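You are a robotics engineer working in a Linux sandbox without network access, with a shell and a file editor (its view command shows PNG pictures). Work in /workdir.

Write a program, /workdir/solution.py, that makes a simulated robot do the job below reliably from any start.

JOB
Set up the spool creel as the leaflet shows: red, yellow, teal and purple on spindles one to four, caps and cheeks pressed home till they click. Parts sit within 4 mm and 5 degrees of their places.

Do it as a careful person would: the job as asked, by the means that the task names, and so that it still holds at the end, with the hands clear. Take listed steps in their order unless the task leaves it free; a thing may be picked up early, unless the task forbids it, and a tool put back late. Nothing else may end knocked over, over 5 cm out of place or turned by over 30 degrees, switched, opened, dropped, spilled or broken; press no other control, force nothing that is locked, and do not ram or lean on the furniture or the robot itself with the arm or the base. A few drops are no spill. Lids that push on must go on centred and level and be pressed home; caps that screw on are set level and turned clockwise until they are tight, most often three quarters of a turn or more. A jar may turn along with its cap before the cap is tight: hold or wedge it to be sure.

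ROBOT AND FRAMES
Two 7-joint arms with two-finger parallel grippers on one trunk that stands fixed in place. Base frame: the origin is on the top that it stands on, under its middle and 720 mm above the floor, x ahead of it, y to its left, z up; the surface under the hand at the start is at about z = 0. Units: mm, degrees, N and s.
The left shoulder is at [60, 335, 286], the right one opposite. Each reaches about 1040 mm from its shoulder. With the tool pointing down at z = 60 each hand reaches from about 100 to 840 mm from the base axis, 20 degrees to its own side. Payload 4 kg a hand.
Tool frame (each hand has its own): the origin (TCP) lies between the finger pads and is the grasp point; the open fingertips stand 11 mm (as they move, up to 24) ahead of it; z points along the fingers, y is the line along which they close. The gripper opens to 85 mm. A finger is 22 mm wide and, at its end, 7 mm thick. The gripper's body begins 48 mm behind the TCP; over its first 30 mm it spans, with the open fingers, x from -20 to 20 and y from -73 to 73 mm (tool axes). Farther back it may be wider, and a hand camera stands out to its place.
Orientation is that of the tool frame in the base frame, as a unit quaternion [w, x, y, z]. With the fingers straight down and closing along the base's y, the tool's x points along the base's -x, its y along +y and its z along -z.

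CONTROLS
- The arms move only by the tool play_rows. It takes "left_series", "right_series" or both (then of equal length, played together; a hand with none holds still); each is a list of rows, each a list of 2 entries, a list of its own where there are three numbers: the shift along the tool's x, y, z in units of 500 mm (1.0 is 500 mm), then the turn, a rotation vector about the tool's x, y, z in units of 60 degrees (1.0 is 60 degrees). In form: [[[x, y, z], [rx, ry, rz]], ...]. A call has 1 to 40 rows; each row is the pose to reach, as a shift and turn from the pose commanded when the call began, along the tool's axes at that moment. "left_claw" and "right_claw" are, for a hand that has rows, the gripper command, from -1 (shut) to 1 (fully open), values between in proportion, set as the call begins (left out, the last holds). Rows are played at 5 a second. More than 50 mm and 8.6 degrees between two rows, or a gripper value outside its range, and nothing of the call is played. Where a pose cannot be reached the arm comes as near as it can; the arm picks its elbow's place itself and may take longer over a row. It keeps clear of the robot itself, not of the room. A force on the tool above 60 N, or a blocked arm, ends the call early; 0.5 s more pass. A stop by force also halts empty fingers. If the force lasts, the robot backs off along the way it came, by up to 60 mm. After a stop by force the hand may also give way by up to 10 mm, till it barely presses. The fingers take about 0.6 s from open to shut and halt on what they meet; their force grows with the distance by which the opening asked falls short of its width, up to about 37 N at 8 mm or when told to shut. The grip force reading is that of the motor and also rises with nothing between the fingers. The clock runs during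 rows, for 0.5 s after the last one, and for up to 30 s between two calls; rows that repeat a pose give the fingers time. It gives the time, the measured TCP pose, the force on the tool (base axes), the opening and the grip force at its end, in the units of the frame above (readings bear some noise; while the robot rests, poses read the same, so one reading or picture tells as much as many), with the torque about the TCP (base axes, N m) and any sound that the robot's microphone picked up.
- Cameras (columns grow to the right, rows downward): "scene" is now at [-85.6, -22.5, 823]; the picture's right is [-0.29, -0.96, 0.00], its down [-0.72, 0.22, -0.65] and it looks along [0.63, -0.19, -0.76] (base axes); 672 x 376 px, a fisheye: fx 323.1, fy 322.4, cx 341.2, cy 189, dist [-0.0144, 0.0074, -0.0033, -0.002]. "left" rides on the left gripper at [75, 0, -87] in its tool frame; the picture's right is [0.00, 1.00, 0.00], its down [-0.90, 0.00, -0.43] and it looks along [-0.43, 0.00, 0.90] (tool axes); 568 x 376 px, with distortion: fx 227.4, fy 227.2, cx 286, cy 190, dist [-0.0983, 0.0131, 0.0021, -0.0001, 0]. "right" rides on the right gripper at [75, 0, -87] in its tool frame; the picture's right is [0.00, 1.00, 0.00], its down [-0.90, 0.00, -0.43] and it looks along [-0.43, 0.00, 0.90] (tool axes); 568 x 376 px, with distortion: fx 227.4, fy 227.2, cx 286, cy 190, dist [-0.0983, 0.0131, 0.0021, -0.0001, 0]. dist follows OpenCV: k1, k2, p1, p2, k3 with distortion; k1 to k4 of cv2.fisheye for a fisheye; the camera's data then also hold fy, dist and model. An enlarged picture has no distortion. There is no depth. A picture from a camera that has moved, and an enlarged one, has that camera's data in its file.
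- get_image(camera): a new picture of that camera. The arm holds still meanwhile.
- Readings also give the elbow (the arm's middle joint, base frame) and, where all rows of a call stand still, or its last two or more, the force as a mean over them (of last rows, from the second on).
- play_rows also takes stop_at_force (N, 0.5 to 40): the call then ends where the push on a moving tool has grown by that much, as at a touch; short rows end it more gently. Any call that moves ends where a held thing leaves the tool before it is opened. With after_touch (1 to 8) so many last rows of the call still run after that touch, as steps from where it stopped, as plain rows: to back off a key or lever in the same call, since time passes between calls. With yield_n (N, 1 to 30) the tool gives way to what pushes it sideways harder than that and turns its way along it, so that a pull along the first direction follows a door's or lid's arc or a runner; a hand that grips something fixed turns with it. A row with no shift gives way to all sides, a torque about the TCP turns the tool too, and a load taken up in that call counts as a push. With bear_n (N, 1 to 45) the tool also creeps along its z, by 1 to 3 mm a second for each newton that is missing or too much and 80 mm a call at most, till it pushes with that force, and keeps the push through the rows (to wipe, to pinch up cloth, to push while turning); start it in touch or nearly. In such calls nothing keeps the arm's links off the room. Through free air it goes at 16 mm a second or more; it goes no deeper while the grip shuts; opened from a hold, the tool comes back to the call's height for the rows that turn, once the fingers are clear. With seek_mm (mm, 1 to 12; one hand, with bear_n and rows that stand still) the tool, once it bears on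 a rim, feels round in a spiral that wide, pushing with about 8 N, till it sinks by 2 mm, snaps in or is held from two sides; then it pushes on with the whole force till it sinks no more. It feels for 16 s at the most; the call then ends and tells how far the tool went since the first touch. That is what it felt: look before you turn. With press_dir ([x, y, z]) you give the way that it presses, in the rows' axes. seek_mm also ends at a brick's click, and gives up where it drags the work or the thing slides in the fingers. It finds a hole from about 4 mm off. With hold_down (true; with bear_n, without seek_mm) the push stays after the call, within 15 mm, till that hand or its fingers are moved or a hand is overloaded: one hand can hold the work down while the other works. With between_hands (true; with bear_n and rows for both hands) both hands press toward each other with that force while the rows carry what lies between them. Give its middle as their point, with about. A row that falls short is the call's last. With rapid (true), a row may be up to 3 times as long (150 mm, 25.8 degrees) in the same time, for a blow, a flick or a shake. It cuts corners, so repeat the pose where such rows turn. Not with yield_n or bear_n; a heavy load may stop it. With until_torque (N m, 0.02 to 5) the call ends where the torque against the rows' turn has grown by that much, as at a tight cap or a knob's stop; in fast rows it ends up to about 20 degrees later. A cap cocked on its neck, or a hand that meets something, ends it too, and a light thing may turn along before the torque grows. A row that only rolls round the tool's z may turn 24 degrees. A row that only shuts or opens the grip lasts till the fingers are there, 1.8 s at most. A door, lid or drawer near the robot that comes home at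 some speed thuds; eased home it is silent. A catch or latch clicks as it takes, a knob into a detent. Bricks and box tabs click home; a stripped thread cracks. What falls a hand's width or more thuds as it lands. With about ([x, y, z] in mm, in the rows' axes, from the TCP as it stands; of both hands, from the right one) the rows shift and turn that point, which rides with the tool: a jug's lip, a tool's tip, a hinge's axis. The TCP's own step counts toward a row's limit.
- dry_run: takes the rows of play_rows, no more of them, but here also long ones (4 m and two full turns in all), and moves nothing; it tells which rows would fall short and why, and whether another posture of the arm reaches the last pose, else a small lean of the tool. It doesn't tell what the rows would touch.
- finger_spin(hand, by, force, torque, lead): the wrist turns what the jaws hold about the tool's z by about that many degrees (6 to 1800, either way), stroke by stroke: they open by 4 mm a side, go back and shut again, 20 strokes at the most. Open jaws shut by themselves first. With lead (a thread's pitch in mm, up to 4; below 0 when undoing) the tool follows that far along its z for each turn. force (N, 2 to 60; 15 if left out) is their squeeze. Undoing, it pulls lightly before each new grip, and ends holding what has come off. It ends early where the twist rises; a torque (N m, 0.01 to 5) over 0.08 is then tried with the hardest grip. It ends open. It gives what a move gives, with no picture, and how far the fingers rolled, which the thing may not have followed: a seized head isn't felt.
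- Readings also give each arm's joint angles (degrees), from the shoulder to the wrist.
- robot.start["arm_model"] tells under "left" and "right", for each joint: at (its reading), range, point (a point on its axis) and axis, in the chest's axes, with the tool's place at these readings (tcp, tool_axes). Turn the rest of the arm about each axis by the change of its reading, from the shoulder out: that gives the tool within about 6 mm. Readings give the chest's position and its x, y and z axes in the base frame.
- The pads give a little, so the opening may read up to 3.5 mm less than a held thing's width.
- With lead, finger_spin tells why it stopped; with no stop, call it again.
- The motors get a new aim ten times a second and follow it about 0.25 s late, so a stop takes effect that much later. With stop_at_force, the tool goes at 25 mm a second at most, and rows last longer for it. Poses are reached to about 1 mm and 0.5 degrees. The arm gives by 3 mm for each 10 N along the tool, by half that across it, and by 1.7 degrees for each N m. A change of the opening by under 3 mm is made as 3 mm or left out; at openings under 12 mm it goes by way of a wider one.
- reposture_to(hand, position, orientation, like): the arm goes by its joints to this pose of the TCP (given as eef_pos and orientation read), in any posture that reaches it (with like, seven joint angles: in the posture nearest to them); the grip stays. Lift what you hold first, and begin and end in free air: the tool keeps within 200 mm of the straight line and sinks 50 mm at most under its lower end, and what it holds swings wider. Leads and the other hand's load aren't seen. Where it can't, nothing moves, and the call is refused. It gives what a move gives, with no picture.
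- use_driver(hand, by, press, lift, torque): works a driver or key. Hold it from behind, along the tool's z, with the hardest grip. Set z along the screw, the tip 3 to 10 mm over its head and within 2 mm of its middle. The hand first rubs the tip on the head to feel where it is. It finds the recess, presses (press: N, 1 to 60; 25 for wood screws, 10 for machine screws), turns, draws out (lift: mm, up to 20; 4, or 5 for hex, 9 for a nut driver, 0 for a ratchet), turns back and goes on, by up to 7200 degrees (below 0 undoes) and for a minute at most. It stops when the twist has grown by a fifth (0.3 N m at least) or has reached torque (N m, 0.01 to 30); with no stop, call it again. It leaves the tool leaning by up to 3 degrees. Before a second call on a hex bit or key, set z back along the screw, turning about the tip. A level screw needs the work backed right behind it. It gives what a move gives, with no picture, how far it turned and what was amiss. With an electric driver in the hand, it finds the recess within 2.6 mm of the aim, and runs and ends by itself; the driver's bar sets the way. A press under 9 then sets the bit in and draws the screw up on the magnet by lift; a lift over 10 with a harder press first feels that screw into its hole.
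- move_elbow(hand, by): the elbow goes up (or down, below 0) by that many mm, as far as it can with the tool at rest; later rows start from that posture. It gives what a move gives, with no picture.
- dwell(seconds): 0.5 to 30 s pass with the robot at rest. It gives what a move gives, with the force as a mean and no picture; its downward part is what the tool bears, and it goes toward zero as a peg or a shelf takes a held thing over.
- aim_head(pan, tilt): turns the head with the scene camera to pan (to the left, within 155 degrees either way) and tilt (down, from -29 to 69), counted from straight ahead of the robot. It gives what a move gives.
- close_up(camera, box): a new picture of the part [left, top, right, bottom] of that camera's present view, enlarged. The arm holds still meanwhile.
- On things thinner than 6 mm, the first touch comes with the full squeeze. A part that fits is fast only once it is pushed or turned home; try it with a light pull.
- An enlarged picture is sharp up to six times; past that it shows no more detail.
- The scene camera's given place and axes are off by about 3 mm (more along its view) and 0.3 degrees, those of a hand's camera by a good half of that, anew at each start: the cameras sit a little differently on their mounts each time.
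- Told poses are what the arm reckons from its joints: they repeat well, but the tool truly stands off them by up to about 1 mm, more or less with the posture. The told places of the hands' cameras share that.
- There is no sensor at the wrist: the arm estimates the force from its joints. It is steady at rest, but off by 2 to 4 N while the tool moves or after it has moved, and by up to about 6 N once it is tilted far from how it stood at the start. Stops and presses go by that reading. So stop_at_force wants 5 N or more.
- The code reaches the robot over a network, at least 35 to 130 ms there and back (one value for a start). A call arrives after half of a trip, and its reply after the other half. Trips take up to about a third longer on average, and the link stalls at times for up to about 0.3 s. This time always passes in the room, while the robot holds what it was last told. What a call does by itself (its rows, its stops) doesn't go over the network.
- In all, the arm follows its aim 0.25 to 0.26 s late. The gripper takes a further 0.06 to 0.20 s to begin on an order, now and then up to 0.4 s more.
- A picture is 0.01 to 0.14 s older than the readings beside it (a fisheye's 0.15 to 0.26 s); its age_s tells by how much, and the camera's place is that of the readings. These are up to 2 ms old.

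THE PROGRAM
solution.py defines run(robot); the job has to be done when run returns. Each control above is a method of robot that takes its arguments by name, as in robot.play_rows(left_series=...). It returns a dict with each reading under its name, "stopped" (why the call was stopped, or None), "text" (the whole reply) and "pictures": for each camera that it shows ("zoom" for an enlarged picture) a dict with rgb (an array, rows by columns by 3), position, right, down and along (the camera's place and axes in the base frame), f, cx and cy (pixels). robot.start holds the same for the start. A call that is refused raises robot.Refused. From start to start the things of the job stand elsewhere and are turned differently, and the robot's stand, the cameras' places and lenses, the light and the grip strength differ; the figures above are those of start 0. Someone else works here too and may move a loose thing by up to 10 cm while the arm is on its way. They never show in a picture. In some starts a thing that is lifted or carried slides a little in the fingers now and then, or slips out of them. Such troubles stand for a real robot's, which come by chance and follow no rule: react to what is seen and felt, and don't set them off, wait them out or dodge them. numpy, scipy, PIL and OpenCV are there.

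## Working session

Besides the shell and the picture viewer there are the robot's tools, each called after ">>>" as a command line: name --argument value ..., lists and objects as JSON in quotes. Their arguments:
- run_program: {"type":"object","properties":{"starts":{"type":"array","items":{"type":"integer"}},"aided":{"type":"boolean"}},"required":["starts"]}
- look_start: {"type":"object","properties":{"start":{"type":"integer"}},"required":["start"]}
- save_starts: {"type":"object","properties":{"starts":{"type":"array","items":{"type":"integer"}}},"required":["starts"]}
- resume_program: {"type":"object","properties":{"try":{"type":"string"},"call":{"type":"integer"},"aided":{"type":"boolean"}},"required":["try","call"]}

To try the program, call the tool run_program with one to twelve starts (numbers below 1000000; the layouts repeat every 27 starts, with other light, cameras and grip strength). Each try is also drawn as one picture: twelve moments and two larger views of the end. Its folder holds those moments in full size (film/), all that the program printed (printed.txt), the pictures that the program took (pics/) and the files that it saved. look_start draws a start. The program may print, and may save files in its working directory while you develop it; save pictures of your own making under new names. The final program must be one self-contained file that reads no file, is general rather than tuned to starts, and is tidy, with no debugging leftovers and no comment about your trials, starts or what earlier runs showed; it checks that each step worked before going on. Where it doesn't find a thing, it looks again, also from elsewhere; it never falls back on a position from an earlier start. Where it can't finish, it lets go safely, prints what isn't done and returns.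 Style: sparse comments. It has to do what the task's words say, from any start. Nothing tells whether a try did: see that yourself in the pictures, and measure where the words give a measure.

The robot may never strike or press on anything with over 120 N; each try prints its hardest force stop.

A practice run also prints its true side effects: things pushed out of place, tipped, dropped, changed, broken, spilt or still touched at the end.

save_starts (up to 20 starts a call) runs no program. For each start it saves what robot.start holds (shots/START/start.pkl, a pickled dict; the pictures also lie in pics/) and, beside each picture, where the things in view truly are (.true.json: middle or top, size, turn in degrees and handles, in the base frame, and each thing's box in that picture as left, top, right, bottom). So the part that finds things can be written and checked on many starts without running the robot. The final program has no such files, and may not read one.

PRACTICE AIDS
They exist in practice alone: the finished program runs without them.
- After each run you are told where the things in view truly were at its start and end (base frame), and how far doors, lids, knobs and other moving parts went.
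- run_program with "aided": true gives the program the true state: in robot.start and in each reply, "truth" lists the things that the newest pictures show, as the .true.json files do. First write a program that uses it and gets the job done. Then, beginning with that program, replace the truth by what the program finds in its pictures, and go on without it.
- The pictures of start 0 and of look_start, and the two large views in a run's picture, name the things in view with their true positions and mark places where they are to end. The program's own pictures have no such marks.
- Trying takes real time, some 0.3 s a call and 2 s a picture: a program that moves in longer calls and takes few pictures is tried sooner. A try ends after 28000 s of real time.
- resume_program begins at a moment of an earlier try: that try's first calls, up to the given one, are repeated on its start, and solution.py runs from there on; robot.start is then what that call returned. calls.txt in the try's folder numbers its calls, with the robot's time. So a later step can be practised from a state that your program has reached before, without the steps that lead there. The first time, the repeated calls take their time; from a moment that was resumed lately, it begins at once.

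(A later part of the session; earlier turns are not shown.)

```bash
cd /workdir; wc -l src/*; cat src/c_view.py
```

```text
  205 src/a_geom.py
   38 src/b_parts.py
  184 src/c_view.py
   84 src/c_xfind.py
  121 src/d_arm.py
  150 src/e_hand.py
  284 src/f_bench.py
  256 src/g_plan.py
  503 src/h_job.py
 1825 total


# ---------------------------------------------------------------- pictures

COLOURS = {
    "pale": ((0.03, -0.03, 0.55), (0.13, 0.13, 0.4)),
    "black": ((0.04, 0.0, -1.2), (0.14, 0.14, 0.5)),
    "orange": ((0.49, -0.44, -0.3), (0.12, 0.16, 0.45)),
    "wood": ((0.19, -0.37, 0.1), (0.11, 0.14, 0.55)),
    "brown": ((0.32, -0.26, -1.1), (0.14, 0.17, 0.5)),
    "green": ((-0.47, -0.56, -0.7), (0.2, 0.22, 0.6)),
    "red": ((1.6, 0.2, -1.1), (0.45, 0.35, 0.8)),
    "yellow": ((0.3, -1.7, -0.8), (0.2, 0.45, 0.8)),
    "teal": ((-1.35, 0.0, -1.1), (0.5, 0.2, 0.8)),
    "purple": ((0.8, 0.82, -1.0), (0.3, 0.3, 0.8)),
}


def grid(x, y, step):
    return np.stack(np.meshgrid(np.arange(x[0], x[1] + step / 2, step), np.arange(y[0], y[1] + step / 2, step), 0.0,
                                indexing="ij"), -1)[:, :, 0]


class View:
    """An enlarged, undistorted picture and the camera that took it."""

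    def __init__(self, picture, correction=np.eye(4), screens=()):
        self.rgb = np.ascontiguousarray(picture["rgb"])
        self.axes = np.array([picture[k] for k in ("right", "down", "along")], float) @ correction[:3, :3].T
        self.eye = apply(correction, picture["position"])
        self.f, self.centre = picture["f"], np.array([picture["cx"], picture["cy"]]) - 0.5
        self.size = np.array(self.rgb.shape[1::-1])
        self.screens = screens

    def project(self, points):
        p = (np.asarray(points, float) - self.eye) @ self.axes.T
        return p[..., :2] / np.maximum(p[..., 2:], 1e-3) * self.f + self.centre

    def on_level(self, pixels, z):
        rays = (np.asarray(pixels, float) - self.centre) / self.f @ self.axes[:2] + self.axes[2]
        return self.eye + rays * (z - self.eye[2]) / np.minimum(rays[..., 2:], -1e-3)

    def inside(self, pixels, margin=0):
        return np.all((pixels >= margin) & (pixels <= self.size - 1 - margin), axis=-1)

    def sees(self, points, others=(), margin=0):
        seen = self.inside(self.project(points), margin)
        for thing in [*others, *self.screens]:
            seen[seen] = ~thing.hides(points[seen], self.eye)
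        return seen

    def shows(self, thing, others):
        """The share of a thing that nothing else hides."""
        return self.sees(apply(thing.pose, thing.solid.balls[:, :3]), others, 3).mean()

    def sample(self, pixels, image=None):
        pixels = pixels.astype(np.float32)
        return cv2.remap(self.rgb if image is None else image, pixels[..., 0], pixels[..., 1], cv2.INTER_LINEAR,
                         borderMode=cv2.BORDER_REPLICATE)

    def tone(self):
        """Log red to green, blue to green and brightness, against the table's grey."""
        rgb = np.log(cv2.GaussianBlur(self.rgb.astype(np.float32), (0, 0), 0.6) + 3)
        tone = np.dstack([rgb[..., 0] - rgb[..., 1], rgb[..., 2] - rgb[..., 1], rgb.mean(2)])
        points = grid((0, 650), (-420, 480), 12.0)
        pixels = self.project(points)
        table = self.sample(pixels, tone)[self.inside(pixels)]
        if len(table) < 150:
            table = tone[::4, ::4].reshape(-1, 3)
        off = np.linalg.norm(table[:, :2] - [0.02, -0.06], axis=1)
        table = table[off <= max(0.17, np.percentile(off, 10))]
        return tone - np.median(table[table[:, 2] > np.percentile(table[:, 2], 75) - 0.7], 0)

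    def likeness(self, colour, points):
        """From 0 to 1, how much the picture shows that colour at each point of a grid."""
        pixels = self.project(points)
        if colour == "contrast":
            slope = np.linalg.norm(np.gradient(self.sample(pixels, self.tone), axis=(0, 1)), axis=(0, -1))
            return slope / (slope + 0.08) * self.inside(pixels)
        mean, stray = COLOURS[colour]
        return np.exp(-0.5 * (((self.sample(pixels, self.tone) - mean) / stray) ** 2).sum(-1)) * self.inside(pixels)


class Trace:
    """The edge strength across a thing's outline in one view, and how the outline moves with its pose."""

    def __init__(self, view, thing, frame, screens, spread):
        P, tangents, outward = thing.solid.outline(apply(inv(thing.pose), view.eye))
        P, tangents, outward = apply(thing.pose, P), tangents @ thing.pose[:3, :3].T, outward @ thing.pose[:3, :3].T
        scale = view.f / np.linalg.norm(P - view.eye, axis=1)
        along = view.project(P + 0.1 * tangents) - view.project(P)
        seen = view.sees(P + 0.35 * outward, screens, 3) & (np.linalg.norm(along, axis=1) > 0.02 * scale)
        P, along, self.scale = P[seen], unit(along[seen]), scale[seen]
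        self.pixels, self.normals = view.project(P), along[:, ::-1] * [1, -1]

        def drift(moved):
            return ((view.project(moved) - self.pixels) * self.normals).sum(1) * 10

        self.slope = np.stack([drift(apply(frame @ pose_of(nudge) @ inv(frame), P)) for nudge in np.eye(6) * 0.1], 1)
        self.swell = drift(P + 0.1 * outward[seen])
        self.reach = int(np.clip(2 * np.linalg.norm(self.slope * spread, axis=1).max(initial=0), 6, 150)) + 3
        self.strength = np.zeros((0, 2 * self.reach + 1))
        if len(P):
            line = self.pixels[:, None] + np.arange(-self.reach, self.reach + 1)[:, None] * self.normals[:, None]
            tone = 16 * np.sqrt(view.rgb.astype(np.float32) + 6)
            profile = np.mean([view.sample(line + along[:, None] * k, tone) for k in range(-2, 3)], 0)
            self.strength = np.linalg.norm(gaussian_filter1d(profile, 1.0, axis=1, order=1), axis=2)

    def score(self, steps, slack):
        """How well each of the pose steps lays the outline on edges."""
        edge = self.strength ** 2 / (self.strength ** 2 + 25)
        edge = gaussian_filter1d(edge, max(0.7, slack * np.median(self.scale)), axis=1)
        at = np.clip(np.rint(steps @ self.slope.T).astype(int) + self.reach, 0, 2 * self.reach)
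        return edge[np.arange(len(edge)), at].sum(1) * np.sqrt(max(1.0, slack * np.median(self.scale)))

    def nearest_edges(self, step, slack):
        """For each outline point: where its edge is found (pixels), and a weight."""
        s, n = self.strength, np.arange(len(self.strength))
        off = np.arange(1 - self.reach, self.reach) - (self.slope @ step)[:, None]
        peak = (s[:, 1:-1] >= s[:, :-2]) & (s[:, 1:-1] > s[:, 2:])
        width = np.maximum(0.8, slack * self.scale)[:, None]
        merit = peak * s[:, 1:-1] ** 2 / (s[:, 1:-1] ** 2 + 16) * np.exp(-0.5 * (off / width) ** 2)
        k = merit.argmax(1)
        a, b, c = s[n, k], s[n, k + 1], s[n, k + 2]
        return k + 1 - self.reach + np.clip((c - a) / np.maximum(4 * b - 2 * a - 2 * c, 1e-6), -1, 1), merit[n, k]


def fit(views, things, spread, others=()):
    """Lays the outline of a thing, or of several that move with the first, on the pictures' edges. spread tells how
    unsure its pose is, along and about its own axes. Returns the fitted pose and the share of the outline found."""
    things = things if isinstance(things, list) else [things]
    start, spread = things[0].pose, np.maximum(spread, 1e-3)
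    random = np.random.default_rng(0)
    total, share = np.zeros(6), 0.0
    for width in (1.0, 0.3, 0.05):
        frame = start @ pose_of(total)
        here = [thing.at(frame @ inv(start) @ thing.pose) for thing in things]
        traces = [Trace(view, thing, frame, [*here, *others], spread * width) for view in views for thing in here]
        traces = [t for t in traces if len(t.pixels) > 5]
        if not traces:
            return start, 0.0
        step, worth = np.zeros(6), min(1, 100 / sum(len(t.pixels) for t in traces))
        if width > 0.1:
            steps, size = np.zeros((1, 6)), spread * width
            for _ in range(5):
                slack = 0.35 * np.linalg.norm(size[:3]) / np.sqrt(3)
                tries = steps[random.integers(len(steps), size=2000)] + random.normal(size=(2000, 6)) * size
                tries = np.vstack([steps, tries])
                score = sum(t.score(tries, slack) for t in traces)
                score *= np.exp(-0.01 * (((tries + total) / spread) ** 2).sum(1))
                steps, size = tries[np.argsort(-score)[:30]], size * 0.5
            step = steps[0]
        for slack in (0.6, 0.6, 0.4, 0.4, 0.3, 0.3):
            A, b, found = np.diag(np.r_[spread, 0.2] ** -2), np.r_[-total / spread ** 2, 0], []
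            for t in traces:
                offset, weight = t.nearest_edges(step, slack)
                found.append(weight)
                weight, slope = weight * worth / (0.6 ** 2 + (0.3 * t.scale) ** 2), np.c_[t.slope, t.swell]
                A, b = A + slope.T @ (slope * weight[:, None]), b + slope.T @ (offset * weight)
            step = np.linalg.solve(A, b)[:6]
        total = numbers(pose_of(total) @ pose_of(step))
    found = np.concatenate(found) > 0.15
    ends = np.concatenate([np.abs(t.slope[:, 0]) > 0.4 * t.scale for t in traces])
    global LAST; LAST = found.mean(), found[ends].sum() / max(ends.sum(), 1), ends.sum()
    return start @ pose_of(total), found.mean()


def best_of(fits):
    return max(fits, key=lambda found: found[1])


def best_fit(views, thing, spread, others=()):
    """A fit, with narrower and wider tries if much of the outline is missed."""
    pose, share = fit(views, thing, spread, others)
    if share < 0.85:
        pose, share = best_of([(pose, share), fit(views, thing, np.multiply(spread, 0.2), others)])
    if share < 0.8:
        starts = [fit(views, thing, np.multiply(spread, 4), others)[0]]
        starts += [pose @ shift(x) for x in (-24, -16, -8, 8, 16, 24) if thing.solid.radius > 100]
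        wider = best_of(fit(views, thing.at(start), spread, others) for start in starts)
        if wider[1] > share + 0.08:
            return wider
    return pose, share
```

```bash
cd /workdir; cat src/b_parts.py src/c_xfind.py; diff /tmp/src_before_ends/c_view.py src/c_view.py
```

```text
# ---------------------------------------------------------------- the kit's parts, each in its own frame

DECK, TIP = 24.0, 115.6
SPINDLES = [(x, 47.0) for x in (-105, -35, 35, 105)]
SLOTS = [(x, -40.0) for x in (-100, 100)]
PEGS = [(x, 0.0) for x in (-81, -27, 27, 81)]
YARNS = ("red", "yellow", "teal", "purple")
CHEEK_PLACES = [(-65.0, 95.0), (45.0, 95.0)]


def about(middle, half):
    return middle - half, middle + half


BASE = Solid(Piece(145, 80, (0, DECK)),
             *[Piece(about(x, 4), about(y, 4), (DECK - 1, TIP - 2.3), axis=2) for x, y in SPINDLES],
             *[Piece(about(x, 2.5), about(y, 2.5), (TIP - 3, TIP), axis=2) for x, y in SPINDLES],
             *[Piece(about(x, 6.27), about(y, 20.3), (10, DECK), cut=True) for x, y in SLOTS], step=3)
WASHER = Solid(Piece(18.95, 18.95, (0, 5), axis=2), Piece(4.6, 4.6, (0, 5), axis=2, cut=True))
SPOOL = Solid(Piece(26, 26, (0, 5), axis=2), Piece(24.4, 24.4, (1, 69), axis=2), Piece(26, 26, (65, 70), axis=2),
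              Piece(5.1, 5.1, (0, 70), axis=2, cut=True))
CAP = Solid(Piece(10.4, 10.4, (0, 15.8), axis=2), Piece(7.5, 7.5, (15, 17.8), axis=2, drawn=False),
            Piece(4.4, 4.4, (15, 19.8), axis=2), Piece(4.2, 4.2, (0, 12), axis=2, cut=True), step=1)
CHEEK = Solid(Piece(36, 6, (0, 12)), Piece(20, 6, (-13, 1), drawn=False),
              *[Piece(about(x, 16.2), 6, (12, 36.3)) for x in (-19.8, 19.8)],
              *[Piece(about(s * x, half - inset), 6, (36.3, top)) for s in (-1, 1)
                for x, half in ((9.55, 5.95), (31.25, 4.75)) for inset, top in ((0, 54.3), (1.5, 58.3))])
REED = Solid(Piece(107.7, 3, (0, 61.6)), *[Piece(about(x, 3), 7.2, (0, 61.6)) for x in (-110.5, 110.5)], step=3)
BAR = Solid(Piece(108.5, 4.6, 4.6, axis=0), Piece(115.6, 4.4, 4.4, axis=0, drawn=False),
            *[Piece(about(x, 3), 8.3, 8.3, axis=0) for x in (-110.5, 110.5)])
BOARD = Solid(Piece(110, (-35, 85), (0, 8)),
              *[Piece(about(x, r), r, (7, top), axis=2, drawn=False)
                for x, _ in PEGS for r, top in ((3, 28), (8, 16))], step=3)
RACK = Solid(Piece(115, 120, (0, 6)), Piece(110, (79, 111), (5, 20), drawn=False),
             *[Piece(about(x, 6), (-110, 50), (5, 28), drawn=False) for x in (-60, 60)], step=3)
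LEAFLET = Solid(Easel(215, (-104, 100), (0, 275), drawn=False))


# ---------------------------------------------------------------- finding things by their colours

def patch(x, y):
    return Solid(Piece(x, y, 1))


def ring(inner, outer):
    return Solid(Piece(outer, outer, 1, axis=2), *[Piece(inner, inner, 2, axis=2, cut=True)] * (inner > 0))


def border(x, y, inner, outer):
    def grown(by, **cut):
        return Piece(*[np.array((-s, s) if np.isscalar(s) else s) + (-by, by) for s in (x, y)], 1, **cut)
    return Solid(grown(outer), grown(inner, cut=True))


class Pattern:
    """Marks (colour, height, weight, area) that together tell a thing from above."""

    def __init__(self, *marks, step=2.0, yaws=(0,), least=0.4, spacing=20.0):
        self.marks, self.step, self.yaws, self.least, self.spacing = marks, step, yaws, least, spacing
        self.reach = step * np.ceil(max(np.linalg.norm(m[3].middle) + m[3].radius for m in marks) / step)

    def search(self, views, x, y, z=0.0):
        """Scores and poses within these spans of x and y, the best first."""
        around = grid((-self.reach, self.reach), (-self.reach, self.reach), self.step)
        points = grid(np.add(x, (-self.reach, self.reach)), np.add(y, (-self.reach, self.reach)), self.step)
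        maps = {(colour, height): np.max([view.likeness(colour, points + UP * (z + height)) for view in views], 0)
                for colour, height in {mark[:2] for mark in self.marks}}
        scores = 0
        for colour, height, weight, area in self.marks:
            shown = maps[colour, height].astype(np.float32)
            masks = [(area.distance(apply(turn(z=-yaw), around)) < 0).astype(np.float32) for yaw in self.yaws]
            scores += weight * np.array([cv2.matchTemplate(shown, mask / mask.sum(), cv2.TM_CCORR) for mask in masks])
        best, found = scores.max(0), []
        centres = points[len(around) // 2:, len(around) // 2:][:best.shape[0], :best.shape[1]]
        while best.max() > self.least and len(found) < 20:
            at = np.unravel_index(best.argmax(), best.shape)
            found.append((best[at], shift(*centres[at] + UP * z) @ turn(z=self.yaws[scores[:, at[0], at[1]].argmax()])))
            best[np.linalg.norm(centres - centres[at], axis=-1) < self.spacing] = -np.inf
        return found


ALL_ROUND = range(0, 360, 4)
PATTERNS = {
    "base": Pattern(("orange", DECK, 1, patch(143, 78)), ("orange", DECK, -0.7, border(145, 80, 4, 24)),
                    ("orange", DECK, -0.25, Solid(*[Piece(about(x, 6), about(y, 18), 1) for x, y in SLOTS])),
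                    step=4.0, yaws=ALL_ROUND, least=0.3, spacing=400),
    "rack": Pattern(("brown", 8, 1, patch(112, 117)), ("brown", 8, -0.5, border(115, 120, 4, 24)),
                    ("wood", 35, 0.5, Solid(*[Piece(about(x, 34), about(y, 6), 1) for x, y in CHEEK_PLACES])),
                    step=4.0, yaws=ALL_ROUND, least=0.4, spacing=400),
    "board": Pattern(("wood", 8, 0.8, patch(108, (25, 83))), ("wood", 8, -0.5, border(110, (-35, 85), 4, 20)),
                     ("green", 21, 0.8, Solid(*[Piece(about(x, 17), 17, 1, axis=2) for x, _ in PEGS])),
                     step=4.0, yaws=ALL_ROUND, least=0.8, spacing=400),
    "leaflet": Pattern(("pale", 10, 1, patch(205, (-96, -86))), ("pale", 0, -1, patch(205, (-118, -102))),
                       *[("pale", z, weight, Solid(*[Piece(about(s, 7), about(z * 0.58 - 96, 12), 1) for s in (-x, x)]))
                         for z in (30, 70) for x, weight in ((202, 0.3), (222, -0.3))],
                       step=4.0, yaws=range(-130, -49, 2), least=0.15, spacing=900),
    "far wall": Pattern(("pale", 0, 1, patch((10, 34), 140)), ("pale", 0, -1, patch((-24, 0), 140)),
                        step=4.0, least=-1, spacing=900),
    "side wall": Pattern(("pale", 0, 1, patch(160, (-34, -10))), ("pale", 0, -1, patch(160, (0, 24))),
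                         step=4.0, least=-1, spacing=900),
    "washer": Pattern(("green", 5, 1, ring(7, 17)), ("green", 5, -1, ring(24, 29)), least=0.35, spacing=30),
    "spool": Pattern(("wood", 70, 1, ring(8, 23)), ("wood", 70, -0.7, ring(0, 3.5)), ("wood", 70, -0.5, ring(30, 38)),
                     least=0.25, spacing=40),
    "cap": Pattern(("black", 10, 1, ring(0, 8)), ("black", 10, -1, ring(19, 25)), least=0.5, spacing=19),
    "cheek": Pattern(("wood", 55, 1, patch(34, 5)), ("wood", 55, -1, border(36, 6, 12, 20)),
                     yaws=range(0, 180, 6), least=0.4, spacing=30),
    "reed": Pattern(("black", 58, 1, patch(112, 2.5)), ("black", 58, -1, border(113, 3, 5, 11)),
                    yaws=range(180), least=0.25, spacing=12),
    "flat cheek": Pattern(("wood", 12, 1, patch(34, (2, 34))), ("wood", 12, 0.5, patch(18, (-12, -2))),
                          ("wood", 12, 0.5, Solid(*[Piece(about(x, 3.5), (38, 56), 1) for x in (-31, -9.5, 9.5, 31)])),
                          ("wood", 12, -1, border(36, (-14, 58), 4, 14)), yaws=range(0, 360, 6), least=0.6, spacing=30),
    "flat reed": Pattern(("black", 10, 1, border(107, 24, 0, 6)), ("black", 10, -0.7, border(113, 31, 3, 9)),
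                         yaws=range(0, 180, 2), least=0.2, spacing=15),
    "flat bar": Pattern(("pale", 8, 1, patch(112, 3.5)), ("contrast", 8, 1, patch(112, 5.5)),
                        *[(colour, 8, -1, border(112, 5, 4, 10)) for colour in ("pale", "contrast")],
                        yaws=range(180), least=0.25, spacing=12),
    **{f"flat {yarn} spool": Pattern((yarn, 40, 1, patch(28, 17)), (yarn, 30, -1, border(35, 26, 2, 12)),
                                     ("wood", 40, 0.5, Solid(*[Piece(about(x, 2.5), 17, 1) for x in (-32.5, 32.5)])),
                                     yaws=range(0, 180, 6), least=0.3, spacing=30) for yarn in YARNS},
}
161c161
<             step, share = np.linalg.solve(A, b)[:6], np.mean(np.concatenate(found) > 0.15)
---
>             step = np.linalg.solve(A, b)[:6]
163c163,166
<     return start @ pose_of(total), share
---
>     found = np.concatenate(found) > 0.15
>     ends = np.concatenate([np.abs(t.slope[:, 0]) > 0.4 * t.scale for t in traces])
>     global LAST; LAST = found.mean(), found[ends].sum() / max(ends.sum(), 1), ends.sum()
>     return start @ pose_of(total), found.mean()
```

```bash
cd /workdir; cat src/h_job.py
```

```text
# ---------------------------------------------------------------- looking for things

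class Lookout:
    def __init__(self, robot, bench, planner):
        self.robot, self.bench, self.planner, self.hands = robot, bench, planner, bench.hands
        self.vantages = []

    def overview(self):
        """Three enlarged pictures of the head's camera that cover the table."""
        eye = self.robot.get_image(camera="scene")["pictures"]["scene"]
        K = np.array([[eye["f"], 0, eye["cx"]], [0, eye["fy"], eye["cy"]], [0, 0, 1]])
        axes, views = np.array([eye[k] for k in ("right", "down", "along")]), []
        for y in (-480, 0, 480):
            points = (grid((-40, 720), (y - 380, y + 380), 380.0).reshape(1, -1, 3) - eye["position"]) @ axes.T
            pixels = cv2.fisheye.projectPoints(points, np.zeros(3), np.zeros(3), K, np.array(eye["dist"], float))[0][0]
            box = np.clip([pixels.min(0), pixels.max(0)], 0, eye["rgb"].shape[1::-1]).astype(int).ravel().tolist()
            views.append(View(self.robot.close_up(camera="scene", box=box)["pictures"]["zoom"]))
        return views

    def survey(self):
        for hand in self.hands:
            hand.swing(hand.joints, PARKED)
        self.hands[0].call("aim_head", pan=0, tilt=69)
        views = self.overview()
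        self.bench.find_fixtures(views)
        self.bench.find_walls(views)
        self.bench.take_stock(views)

    def prepare(self):
        """Whatever is still missing of the first survey and the cameras' calibration."""
        bench = self.bench
        if not bench.fixtures:
            self.survey()
        self.search(lambda: len(bench.fixtures) == len(FIXTURES), bench.spots.mean(0))
        if len(bench.fixtures) < len(FIXTURES):
            raise Hopeless("a part of the kit is not to be seen")
        for hand in self.hands:
            if not hand.calibrated:
                self.calibrate(hand)

    def look_at(self, point, distance, hands=None, seen_from=(), part=None):
        """Brings the camera of the better placed hand over the point."""
        options = [(*self.planner.vantage(hand, point, distance, seen_from, part), hand)
                   for hand in hands or self.hands]
        cost, posture, hand = min(options, key=lambda option: option[0])
        if not np.isfinite(cost):
            raise Hiccup("no camera gets a view of that place")
        self.planner.go(hand, posture)
        return hand

    def search(self, found, near, name=None, reach=None):
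        """Looks over the table until found() holds, also for a fallen part of that name: over all that is within
        reach of a place, or else over what hasn't been seen yet."""
        bench = self.bench
        left = np.linalg.norm(bench.spots - near * [1, 1, 0], axis=1) < reach if reach else bench.unseen
        while not found() and left.any():
            spots = bench.spots[left]
            crowd = np.linalg.norm(spots[:, None] - spots, axis=2) < 150
            chosen = crowd[(np.minimum(crowd.sum(1), 20) / (200 + np.linalg.norm(spots - near, axis=1))).argmax()]
            left[np.flatnonzero(left)[chosen]] = False
            point = spots[chosen].mean(0)
            try:
                hand = self.look_at(point, 400, None, [T for p, T in self.vantages if np.linalg.norm(p - point) < 120])
            except Hiccup:
                continue
            self.vantages.append((point, hand.pose))
            if len(bench.fixtures) < len(FIXTURES):
                bench.find_fixtures([hand.look()])
            view, area = self.scan(hand, point, 200)
            if not reach:
                bench.take_stock([view], *area)
            if name and not found():
                self.find_fallen(hand, view, name, area)

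    def scan(self, hand, point, reach):
        area = about(point[0], reach), about(point[1], reach)
        return hand.look(grid(*area, reach).reshape(-1, 3)), area

    def second_view(self, hand, part):
        self.look_at(part.middle, 200 + part.solid.radius / 2, [hand], [hand.pose], part)
        return hand.look(part.corners(), 30)

    def find_fallen(self, hand, view, name, area):
        """Tries each way that the part might lie, level or propped up, and confirms the best from another side."""
        bench, things = self.bench, self.bench.things()

        def ranked(views, trials, least, overlap):
            results = []
            for part, spread, bonus in trials:
                pose, share = fit(views, part, spread, things)
                if share > least and bench.has_room_for(part.at(pose), overlap):
                    results.append((share + bonus, (part.at(pose), spread, bonus)))
            return [trial for _, trial in sorted(results, key=lambda result: -result[0])]

        guesses = [new_part(name, guess) for guess in bench.guesses(view, name, *area)]
        trials = [(part, leeway(part, shifts, turns), bonus) for part in guesses if view.shows(part, things) > 0.3
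                  for shifts, turns, bonus in (((4, 4, 0.7), (0, 0, 6), 0.08), ((5, 5, 4), (6, 6, 6), 0))]
        likely = ranked([view], trials, 0.6, 8)
        for _ in range(2):
            if likely:
                second = self.second_view(hand, likely[0][0])
                shown = [second.shows(trial[0], things) > 0.3 for trial in likely]
                closer = ranked([view, second], list(itertools.compress(likely, shown))[:8], 0.6, 8)
                for part, spread, _ in ranked([view, second], closer, 0.7, 3):
                    share = fit([second], part, spread / 10, things)[1]
                    if share > kind_of(name).least and second.shows(part, things) > 0.25:
                        return bench.fallen.append(part)
                likely = [trial for trial, done in zip(likely[1:], shown[1:]) if not done]

    def hunt(self, lost):
        """Looks for a part around the place where it was last known."""
        bench = self.bench
        bench.forget(lost)
        known = len(bench.named(lost.name))
        for reach in (110, 260):
            self.search(lambda: len(bench.named(lost.name)) > known, lost.middle, lost.name, reach)

    def find_again(self, hand, name, spread, company=()):
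        """Fits a fixture, with the parts in its company, to a picture: where it was, or else where its colours are."""
        thing = self.bench.fixtures[name]
        view = hand.look(thing.corners(), 40)

        def fitted(pose, spread):
            thing.pose = pose
            mounted = [part for part in self.bench.assembled() if part.name in company]
            others = [t for t in self.bench.things(thing) if t.name not in company]
            return fit([view], [thing, *mounted], spread, [*others, hand.load] if hand.held else others)

        before = on_table(thing.pose)
        pose, share = fitted(before, spread)
        if share < 0.8:
            view = hand.look()
            for _, guess in PATTERNS[name].search([view], about(before[0, 3], 130), about(before[1, 3], 130)):
                other = fitted(guess, (8, 8, 1, 0.1, 0.1, 3))
                if other[1] > share + 0.1:
                    pose, share = other
        thing.pose = on_table(pose) if share > 0.45 else before
        if share <= 0.45:
            raise Hiccup(f"the {name} doesn't show clearly")
        return pose, view

    def calibrate(self, hand):
        """Finds how the camera sits on its mount, from views of the base from four sides."""
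        base, tools, seen = self.bench.base, [], []
        for _ in range(4):
            self.look_at(base.middle, 290, [hand], tools)
            tools.append(hand.pose)
            pose, view = self.find_again(hand, "base", (6, 6, 2, 0.3, 0.3, 2))
            seen.append(fit([view], base.at(pose), (1, 1, 2, 0.4, 0.4, 0.4), self.bench.things(base))[0])

        def misfit(x):
            X, B = pose_of(x[:6]), shift(*x[6:9]) @ turn(z=x[9]) @ shift(z=50)
            errors = [numbers(inv(B) @ W @ X @ inv(W) @ S @ shift(z=50)) / np.repeat([0.5, 0.1], 3)
                      for W, S in zip(tools, seen)]
            return np.r_[np.ravel(errors), x[:6] / np.repeat([2, 0.25], 3), x[8] / 0.7]

        best = least_squares(misfit, np.r_[np.zeros(6), base.pose[:3, 3], yaw_of(base.pose)])
        if np.abs(best.fun).max() > 4:
            raise Hiccup("the views of the base disagree")
        hand.correction, hand.calibrated = pose_of(best.x[:6]), True
        base.pose = shift(*best.x[6:8]) @ turn(z=best.x[9])

    def study(self, name):
        """Measures the board or the rack from near by, with what is on it."""
        bench, fixture = self.bench, self.bench.fixtures[name]
        hand, before = self.look_at(fixture.middle, 330), fixture.pose
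        bench.studied.add(name)
        self.find_again(hand, name, (7, 7, 0.5, 0.1, 0.1, 3))
        if name == "board":
            view, area = self.scan(hand, fixture.middle, 130)
            bench.take_stock([view], *area)
        else:
            for part in bench.racked:
                part.pose = fixture.pose @ inv(before) @ part.pose

    def next_part(self, name):
        """The part of that name to take next: one that has fallen, or else the one seen best."""
        bench = self.bench
        store = "rack" if any(part.name == name for part in bench.racked) else "board"
        if store not in bench.studied:
            self.study(store)
        for _ in range(3):
            self.search(lambda: bench.named(name), bench.base.middle, name)
            if bench.named(name):
                return max(bench.named(name), key=lambda part: round(bench.scores.get(part, 1), 1))
            bench.unseen[:] = True
        raise Hopeless(f"no {name} is to be seen")

    def sight(self, hand, part):
        """Looks over the place of a loose part, and returns the part as it now stands."""
        if part not in self.bench.loose:
            return part
        known = len(self.bench.named(part.name))
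        view, area = self.scan(hand, part.middle, 130)
        self.bench.take_stock([view], *area)
        for there in self.bench.named(part.name):
            if apart(there.pose, part.pose) < 22:
                return there
        if len(self.bench.named(part.name)) < known:
            raise Lost(part, "is gone")
        raise Hiccup(f"the {part.name} has been moved")

    def check_load(self, hand):
        """Measures how the part sits in the fingers."""
        load, kind = hand.load, kind_of(hand.held.name)
        across, swivel = hand.pose[:3, 1], (0.4, 1.2 if kind.free is ROUND else 0.5, 0.4)
        spread = leeway(load, kind.slide, swivel, np.array([np.cross(across, UP), across, UP]))
        view, tips = hand.look(load.corners(), 12), apply(hand.pose, fingertip(hand.gap) * UP)
        pose, share = best_fit([view], load, spread)
        for sag in np.arange(3, load.corners()[:, 2].max() - tips[2] - 6, 3):
            slid = fit([view], load.at(shift(z=-sag) @ load.pose), spread)
            if slid[1] > share + 0.04:
                pose, share = slid
        if share < 0.5:
            raise Awkward(f"the {load.name} doesn't show in the fingers")
        hand.held = load.at(inv(hand.pose) @ pose)

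    def examine(self, hand, part):
        """Measures a part that has been let go; a long or half hidden one from two sides."""
        kind, things = kind_of(part.name), self.bench.things(part)
        views = [hand.look(part.corners(), 15)]
        spread = np.multiply((0.8, 0.8, 1.2, 0.8, 0.8, 0.5), kind.free)
        pose, share = best_fit(views, part, spread, things)
        if kind.long or share < 0.8 or misplacement(part, pose) > SEATED or views[0].shows(part, things) < 0.3:
            pose, share = best_fit([*views, self.second_view(hand, part)], part, spread, things)
        if share < 0.6:
            raise Lost(part, "is not where it was let go")
        part.pose = pose


# ---------------------------------------------------------------- the job

SEATED = 3.0
TRIES = 20
HOPS = [(0, 0), (1, 0), (-1, 0), (0, 1), (0, -1), (1, 1), (-1, -1), (1, -1), (-1, 1)]


class Job:
    def __init__(self, robot):
        reading, self.sounds = dict(robot.start), []
        self.hands = [Hand(robot, side, reading, self.sounds) for side in ("left", "right")]
        self.bench = Bench(self.hands)
        self.planner = Planner(self.bench)
        self.lookout = Lookout(robot, self.bench, self.planner)

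    @property
    def holder(self):
        return next((hand for hand in self.hands if hand.held), None)

    @property
    def clicked(self):
        return self.sounds[-1:] == ["snap"]

    def fetch(self, part, hand, posture, spin, grasp):
        """Takes up a part, as planned."""
        bench, kind = self.bench, kind_of(part.name)
        self.planner.go(hand, posture)
        hand.open(grasp.opening, rest=1)
        part, views = self.lookout.sight(hand, part), []
        level = np.abs(part.pose[2, :3]).max() > 0.9999
        spread = leeway(part, (3, 3, 0.8), (0, 0, 2)) if level else leeway(part, (2, 2, 2), (2, 2, 2))
        if part in bench.racked:
            spread = np.multiply((3, 1.5, 0.7, 1.5, 0.2, 1), kind.free)
        for near in (False, True):
            views.append(hand.look(part.corners(), 15))
            pose, share = best_fit(views, part, spread, bench.things(part))
            if share < 0.65 and (near or views[0].shows(part, bench.things(part)) > 0.3):
                raise Lost(part, "doesn't show clearly")
            part.pose = pose
            tool = part.pose @ spin @ grasp.pose
            track = upward(tool[None], lift_of(part))
            if not np.isfinite(self.planner.room_for(track, grasp.opening, part, least=-0.7)[0]):
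                raise Hiccup(f"there is no room for the fingers at the {part.name}")
            height = 0 if near else part.corners()[:, 2].max() + 12 - hand.lowest(tool)
            hand.approach(shift(z=hand.pose[2, 3] - tool[2, 3]) @ tool, shift(z=height) @ tool, rest=2)
        hand.open(0, rest=2)
        held = inv(hand.pose) @ part.pose @ spin
        held[1, 3] = inv(grasp.pose)[1, 3]
        if abs(hand.gap - grasp.width + 1) > 4 or hand.move(shift(z=15) @ tool, stop_at_force=20)["stopped"]:
            hand.open(grasp.opening)
            raise Lost(part, "doesn't come with the fingers")
        bench.forget(part)
        hand.held, hand.grasp = part.at(held), grasp
        hand.move(shift(z=max(lift_of(part), 15)) @ tool)

    def aim(self, hand, seat):
        """Brings the load beside its seat and measures both. Returns the pose that the load has to reach."""
        base, kind = self.bench.base, kind_of(hand.held.name)
        for _ in range(4):
            posture, goal = self.planner.place(hand, base.pose @ seat)
            planned, goal = goal @ inv(hand.held.pose), inv(base.pose) @ goal
            self.planner.go(hand, posture)
            self.lookout.check_load(hand)
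            pose, _ = self.lookout.find_again(hand, "base", (4, 4, 0.7, 0.1, 0.1, 1), ["cheek"] * kind.long)
            if np.all(np.abs(numbers(inv(planned) @ pose @ goal @ inv(hand.held.pose))) < 8):
                break
        pose = shift(z=pose[2, 3]) @ on_table(pose)
        if not kind.long:
            mouth = apply(pose @ seat, [(x, y, kind.entry - d) for x in (-22, 22) for y in (-22, 22) for d in (0, 20)])
            others = [*self.bench.things(base), hand.load]
            pose = fit([hand.look(mouth)], base.at(pose), (0.5, 0.5, 0.2, 0, 0, 0), others)[0]
        return pose @ goal

    def insert(self, hand, goal, hops):
        """Lowers the load gently into its seat, with these hops to the side as long as it lands on the rim.
        Returns whether it went in."""
        kind, let_go = kind_of(hand.held.name), hand.grasp.let_go
        seated = goal @ inv(hand.held.pose)
        deep = max(let_go + 4, (0.65 if kind.clicks else 0.4) * kind.entry)

        def height():
            return hand.pose[2, 3] - seated[2, 3]

        for hop in hops:
            tool = shift(*goal[:2, :2] @ hop * kind.hop) @ seated
            hand.approach(shift(z=height()) @ tool, shift(z=kind.entry + 6) @ tool)
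            hand.settle(shift(z=kind.entry + 4) @ tool)
            hand.move(*[shift(z=(let_go or -3) + z) @ tool for z in np.linspace(7, 0, 6)], step=3.0, stop_at_force=8)
            if deep < height() < kind.entry - 10:
                hand.move(shift(z=let_go - height()) @ hand.pose, step=3.0, stop_at_force=15, yield_n=3)
            if height() < deep or self.clicked:
                return True
            hand.move(shift(z=kind.entry + 14 - height()) @ hand.pose)
        return False

    def mount(self, hand, seat):
        """Brings the load into its seat. After a miss it measures anew, if it can from another posture."""
        for hops in (HOPS[:1], HOPS[:5], HOPS):
            if self.insert(hand, self.aim(hand, seat), hops):
                return self.let_go(hand, self.bench.base.pose @ seat)
            self.planner.shunned += self.planner.tried
            self.rise(hand)
        raise Awkward(f"the {hand.held.name} doesn't find its way in")

    def let_go(self, hand, pose):
        """Leaves the load at that pose, and returns it."""
        part, hand.held = hand.held.at(pose), None
        self.bench.fallen.append(part)
        hand.open(hand.grasp.width + kind_of(part.name).slack, rest=3)
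        self.rise(hand)
        return part

    def rise(self, hand):
        by = CARRY - hand.lowest(hand.pose)
        if by > 2:
            hand.move(shift(z=by) @ hand.pose)

    def touch(self, hand, posture, tool):
        """Sets the shut fingertips on a part."""
        hand.open(0, rest=1)
        self.planner.go(hand, posture)
        hand.approach(shift(z=10) @ tool)
        hand.move(shift(z=-8) @ tool, step=4.0, stop_at_force=8)

    def bear(self, hand, force, way=np.eye(4), rest=1):
        hand.move(way @ hand.pose, step=4.0, rest=rest, bear_n=force, press_dir=(-UP @ hand.pose[:3, :3]).tolist())

    def leave(self, hand):
        hand.move(shift(z=15) @ hand.pose)
        self.rise(hand)
        hand.open(50, rest=1)

    def press(self, part):
        """Presses a part from above until it clicks. Returns the hand."""
        hand, posture, tool = self.planner.pressing(part)
        self.touch(hand, posture, tool)
        for force in (30, 45):
            if not self.clicked:
                self.bear(hand, force, rest=7)
        self.leave(hand)
        return hand

    def drag(self, part):
        """Draws a part that is hemmed in into the clear."""
        hand, posture, tool, way = self.planner.dragging(part)
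        self.touch(hand, posture, tool)
        self.bear(hand, 6, way)
        self.leave(hand)
        part.pose = way @ part.pose

    def hand_over(self, giver):
        """The other hand takes the load in mid-air, in the grasp that suits its seat."""
        taker, grasp = next(hand for hand in self.hands if hand is not giver), kind_of(giver.held.name).grasps[0]
        held, ready, spin = self.planner.meeting(giver, taker, grasp)
        self.planner.go(giver, held)
        taker.open(grasp.opening, rest=1)
        self.planner.travel(taker, ready)
        load, screens = giver.load, [Thing(fingers(round(giver.gap)), giver.pose), *giver.links()[:3]]
        pose, share = best_fit([taker.look(load.corners(), 15)], load, (2, 2, 2, 2, 2, 2), screens)
        if share < 0.6:
            raise Awkward(f"the {load.name} doesn't show in the fingers")
        taker.approach(pose @ spin @ grasp.pose @ shift(z=-45), pose @ spin @ grasp.pose)
        taker.open(0, rest=2)
        if abs(taker.gap - grasp.width + 1) > 4:
            taker.open(grasp.opening)
            taker.move(taker.pose @ shift(z=-100))
            raise Awkward(f"the {load.name} doesn't pass to the other hand")
        giver.held, taker.held, taker.grasp = None, load.at(inv(grasp.pose)), grasp
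        giver.open(giver.grasp.opening, rest=3)
        giver.move(giver.pose @ shift(z=-100))

    def set_aside(self, hand, rests):
        """Sets the load down on the first of these resting places that the arm can reach."""
        for rest in rests:
            with contextlib.suppress(Awkward):
                posture, goal = self.planner.place(hand, rest)
                self.planner.go(hand, posture)
                tool = goal @ inv(hand.held.pose)
                hand.approach(shift(z=hand.pose[2, 3] - tool[2, 3]) @ tool, shift(z=30) @ tool)
                hand.move(shift(z=-5) @ tool, step=4.0, stop_at_force=7)
                return self.let_go(hand, goal)
        raise Hiccup(f"there is no place to set the {hand.held.name} down")

    def take(self, part, seat):
        """Fetches a part in a grasp that suits its seat, if need be by way of the other hand or a better place."""
        cost, *plan = self.planner.pick(part, seat)
        if np.isfinite(cost):
            return self.fetch(part, *plan)
        cost, *plan = self.planner.pick(part, part.pose)
        if np.isfinite(cost) and part.name == "reed" and lean_of(part.pose) > 45:
            self.fetch(part, *plan)
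            self.lookout.check_load(self.holder)
            return self.hand_over(self.holder)
        relay = self.planner.relay(part, seat) if np.isfinite(cost) else None
        if relay:
            self.fetch(part, *relay[1])
            self.lookout.check_load(self.holder)
            self.set_aside(self.holder, relay[:1])
            raise Hiccup(f"the {part.name} had to be laid another way")
        if part in self.bench.fallen:
            self.drag(part)
        raise Lost(part, "lies where the fingers can't take it")

    def attempt(self, name, seat):
        bench, kind = self.bench, kind_of(name)

        def sits(part, pressed):
            return misplacement(part, bench.base.pose @ seat) < SEATED + 2 * (kind.clicks and not pressed)

        self.lookout.prepare()
        if not self.holder:
            part = self.lookout.next_part(name)
            if not sits(part, pressed=False):
                self.take(part, bench.base.pose @ seat)
        hand = self.holder
        if hand:
            part = self.mount(hand, seat)
        self.lookout.examine(hand or self.lookout.look_at(part.middle, 250, part=part), part)
        if kind.clicks and not self.clicked and sits(part, pressed=False):
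            self.lookout.examine(self.press(part.at(bench.base.pose @ seat)), part)
        if not sits(part, pressed=True):
            raise Hiccup(f"the {name} doesn't sit in its place")
        if kind.clicks and not self.clicked:
            raise Hiccup(f"the {name} doesn't click")
        bench.forget(part)
        bench.placed.append(part.at(seat))

    def recover(self, trouble):
        self.planner.shunned += self.planner.tried
        for hand in self.hands:
            self.rise(hand)
        if isinstance(trouble, Awkward) and self.holder:
            self.lookout.hunt(self.set_aside(self.holder, self.planner.resting_places(self.holder.load)))
        if isinstance(trouble, Lost):
            self.lookout.hunt(trouble.part)

    def step(self, name, seat):
        self.sounds.clear()
        self.planner.shunned.clear()
        trouble = None
        for _ in range(TRIES):
            try:
                if trouble:
                    self.recover(trouble)
                return self.attempt(name, seat)
            except Hiccup as hiccup:
                trouble = hiccup
        raise Hopeless(str(trouble))

    def withdraw(self):
        """Sets down whatever is still held, and takes both hands clear."""
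        for hand in self.hands:
            try:
                self.rise(hand)
                if hand.held:
                    self.set_aside(hand, self.planner.resting_places(hand.load))
                self.planner.travel(hand, PARKED)
            except Hiccup as hiccup:
                print(f"The {hand.side} hand stays where it is: {hiccup}.")


def run(robot):
    job = Job(robot)
    try:
        while job.bench.remaining():
            job.step(*job.bench.remaining()[0])
    except Hopeless as reason:
        print(f"Stopped: {reason}.")
    job.withdraw()
    missing = [name for name, _ in job.bench.remaining()]
    print("Not done: " + ", ".join(missing) + "." if missing else "The creel is set up.")
```

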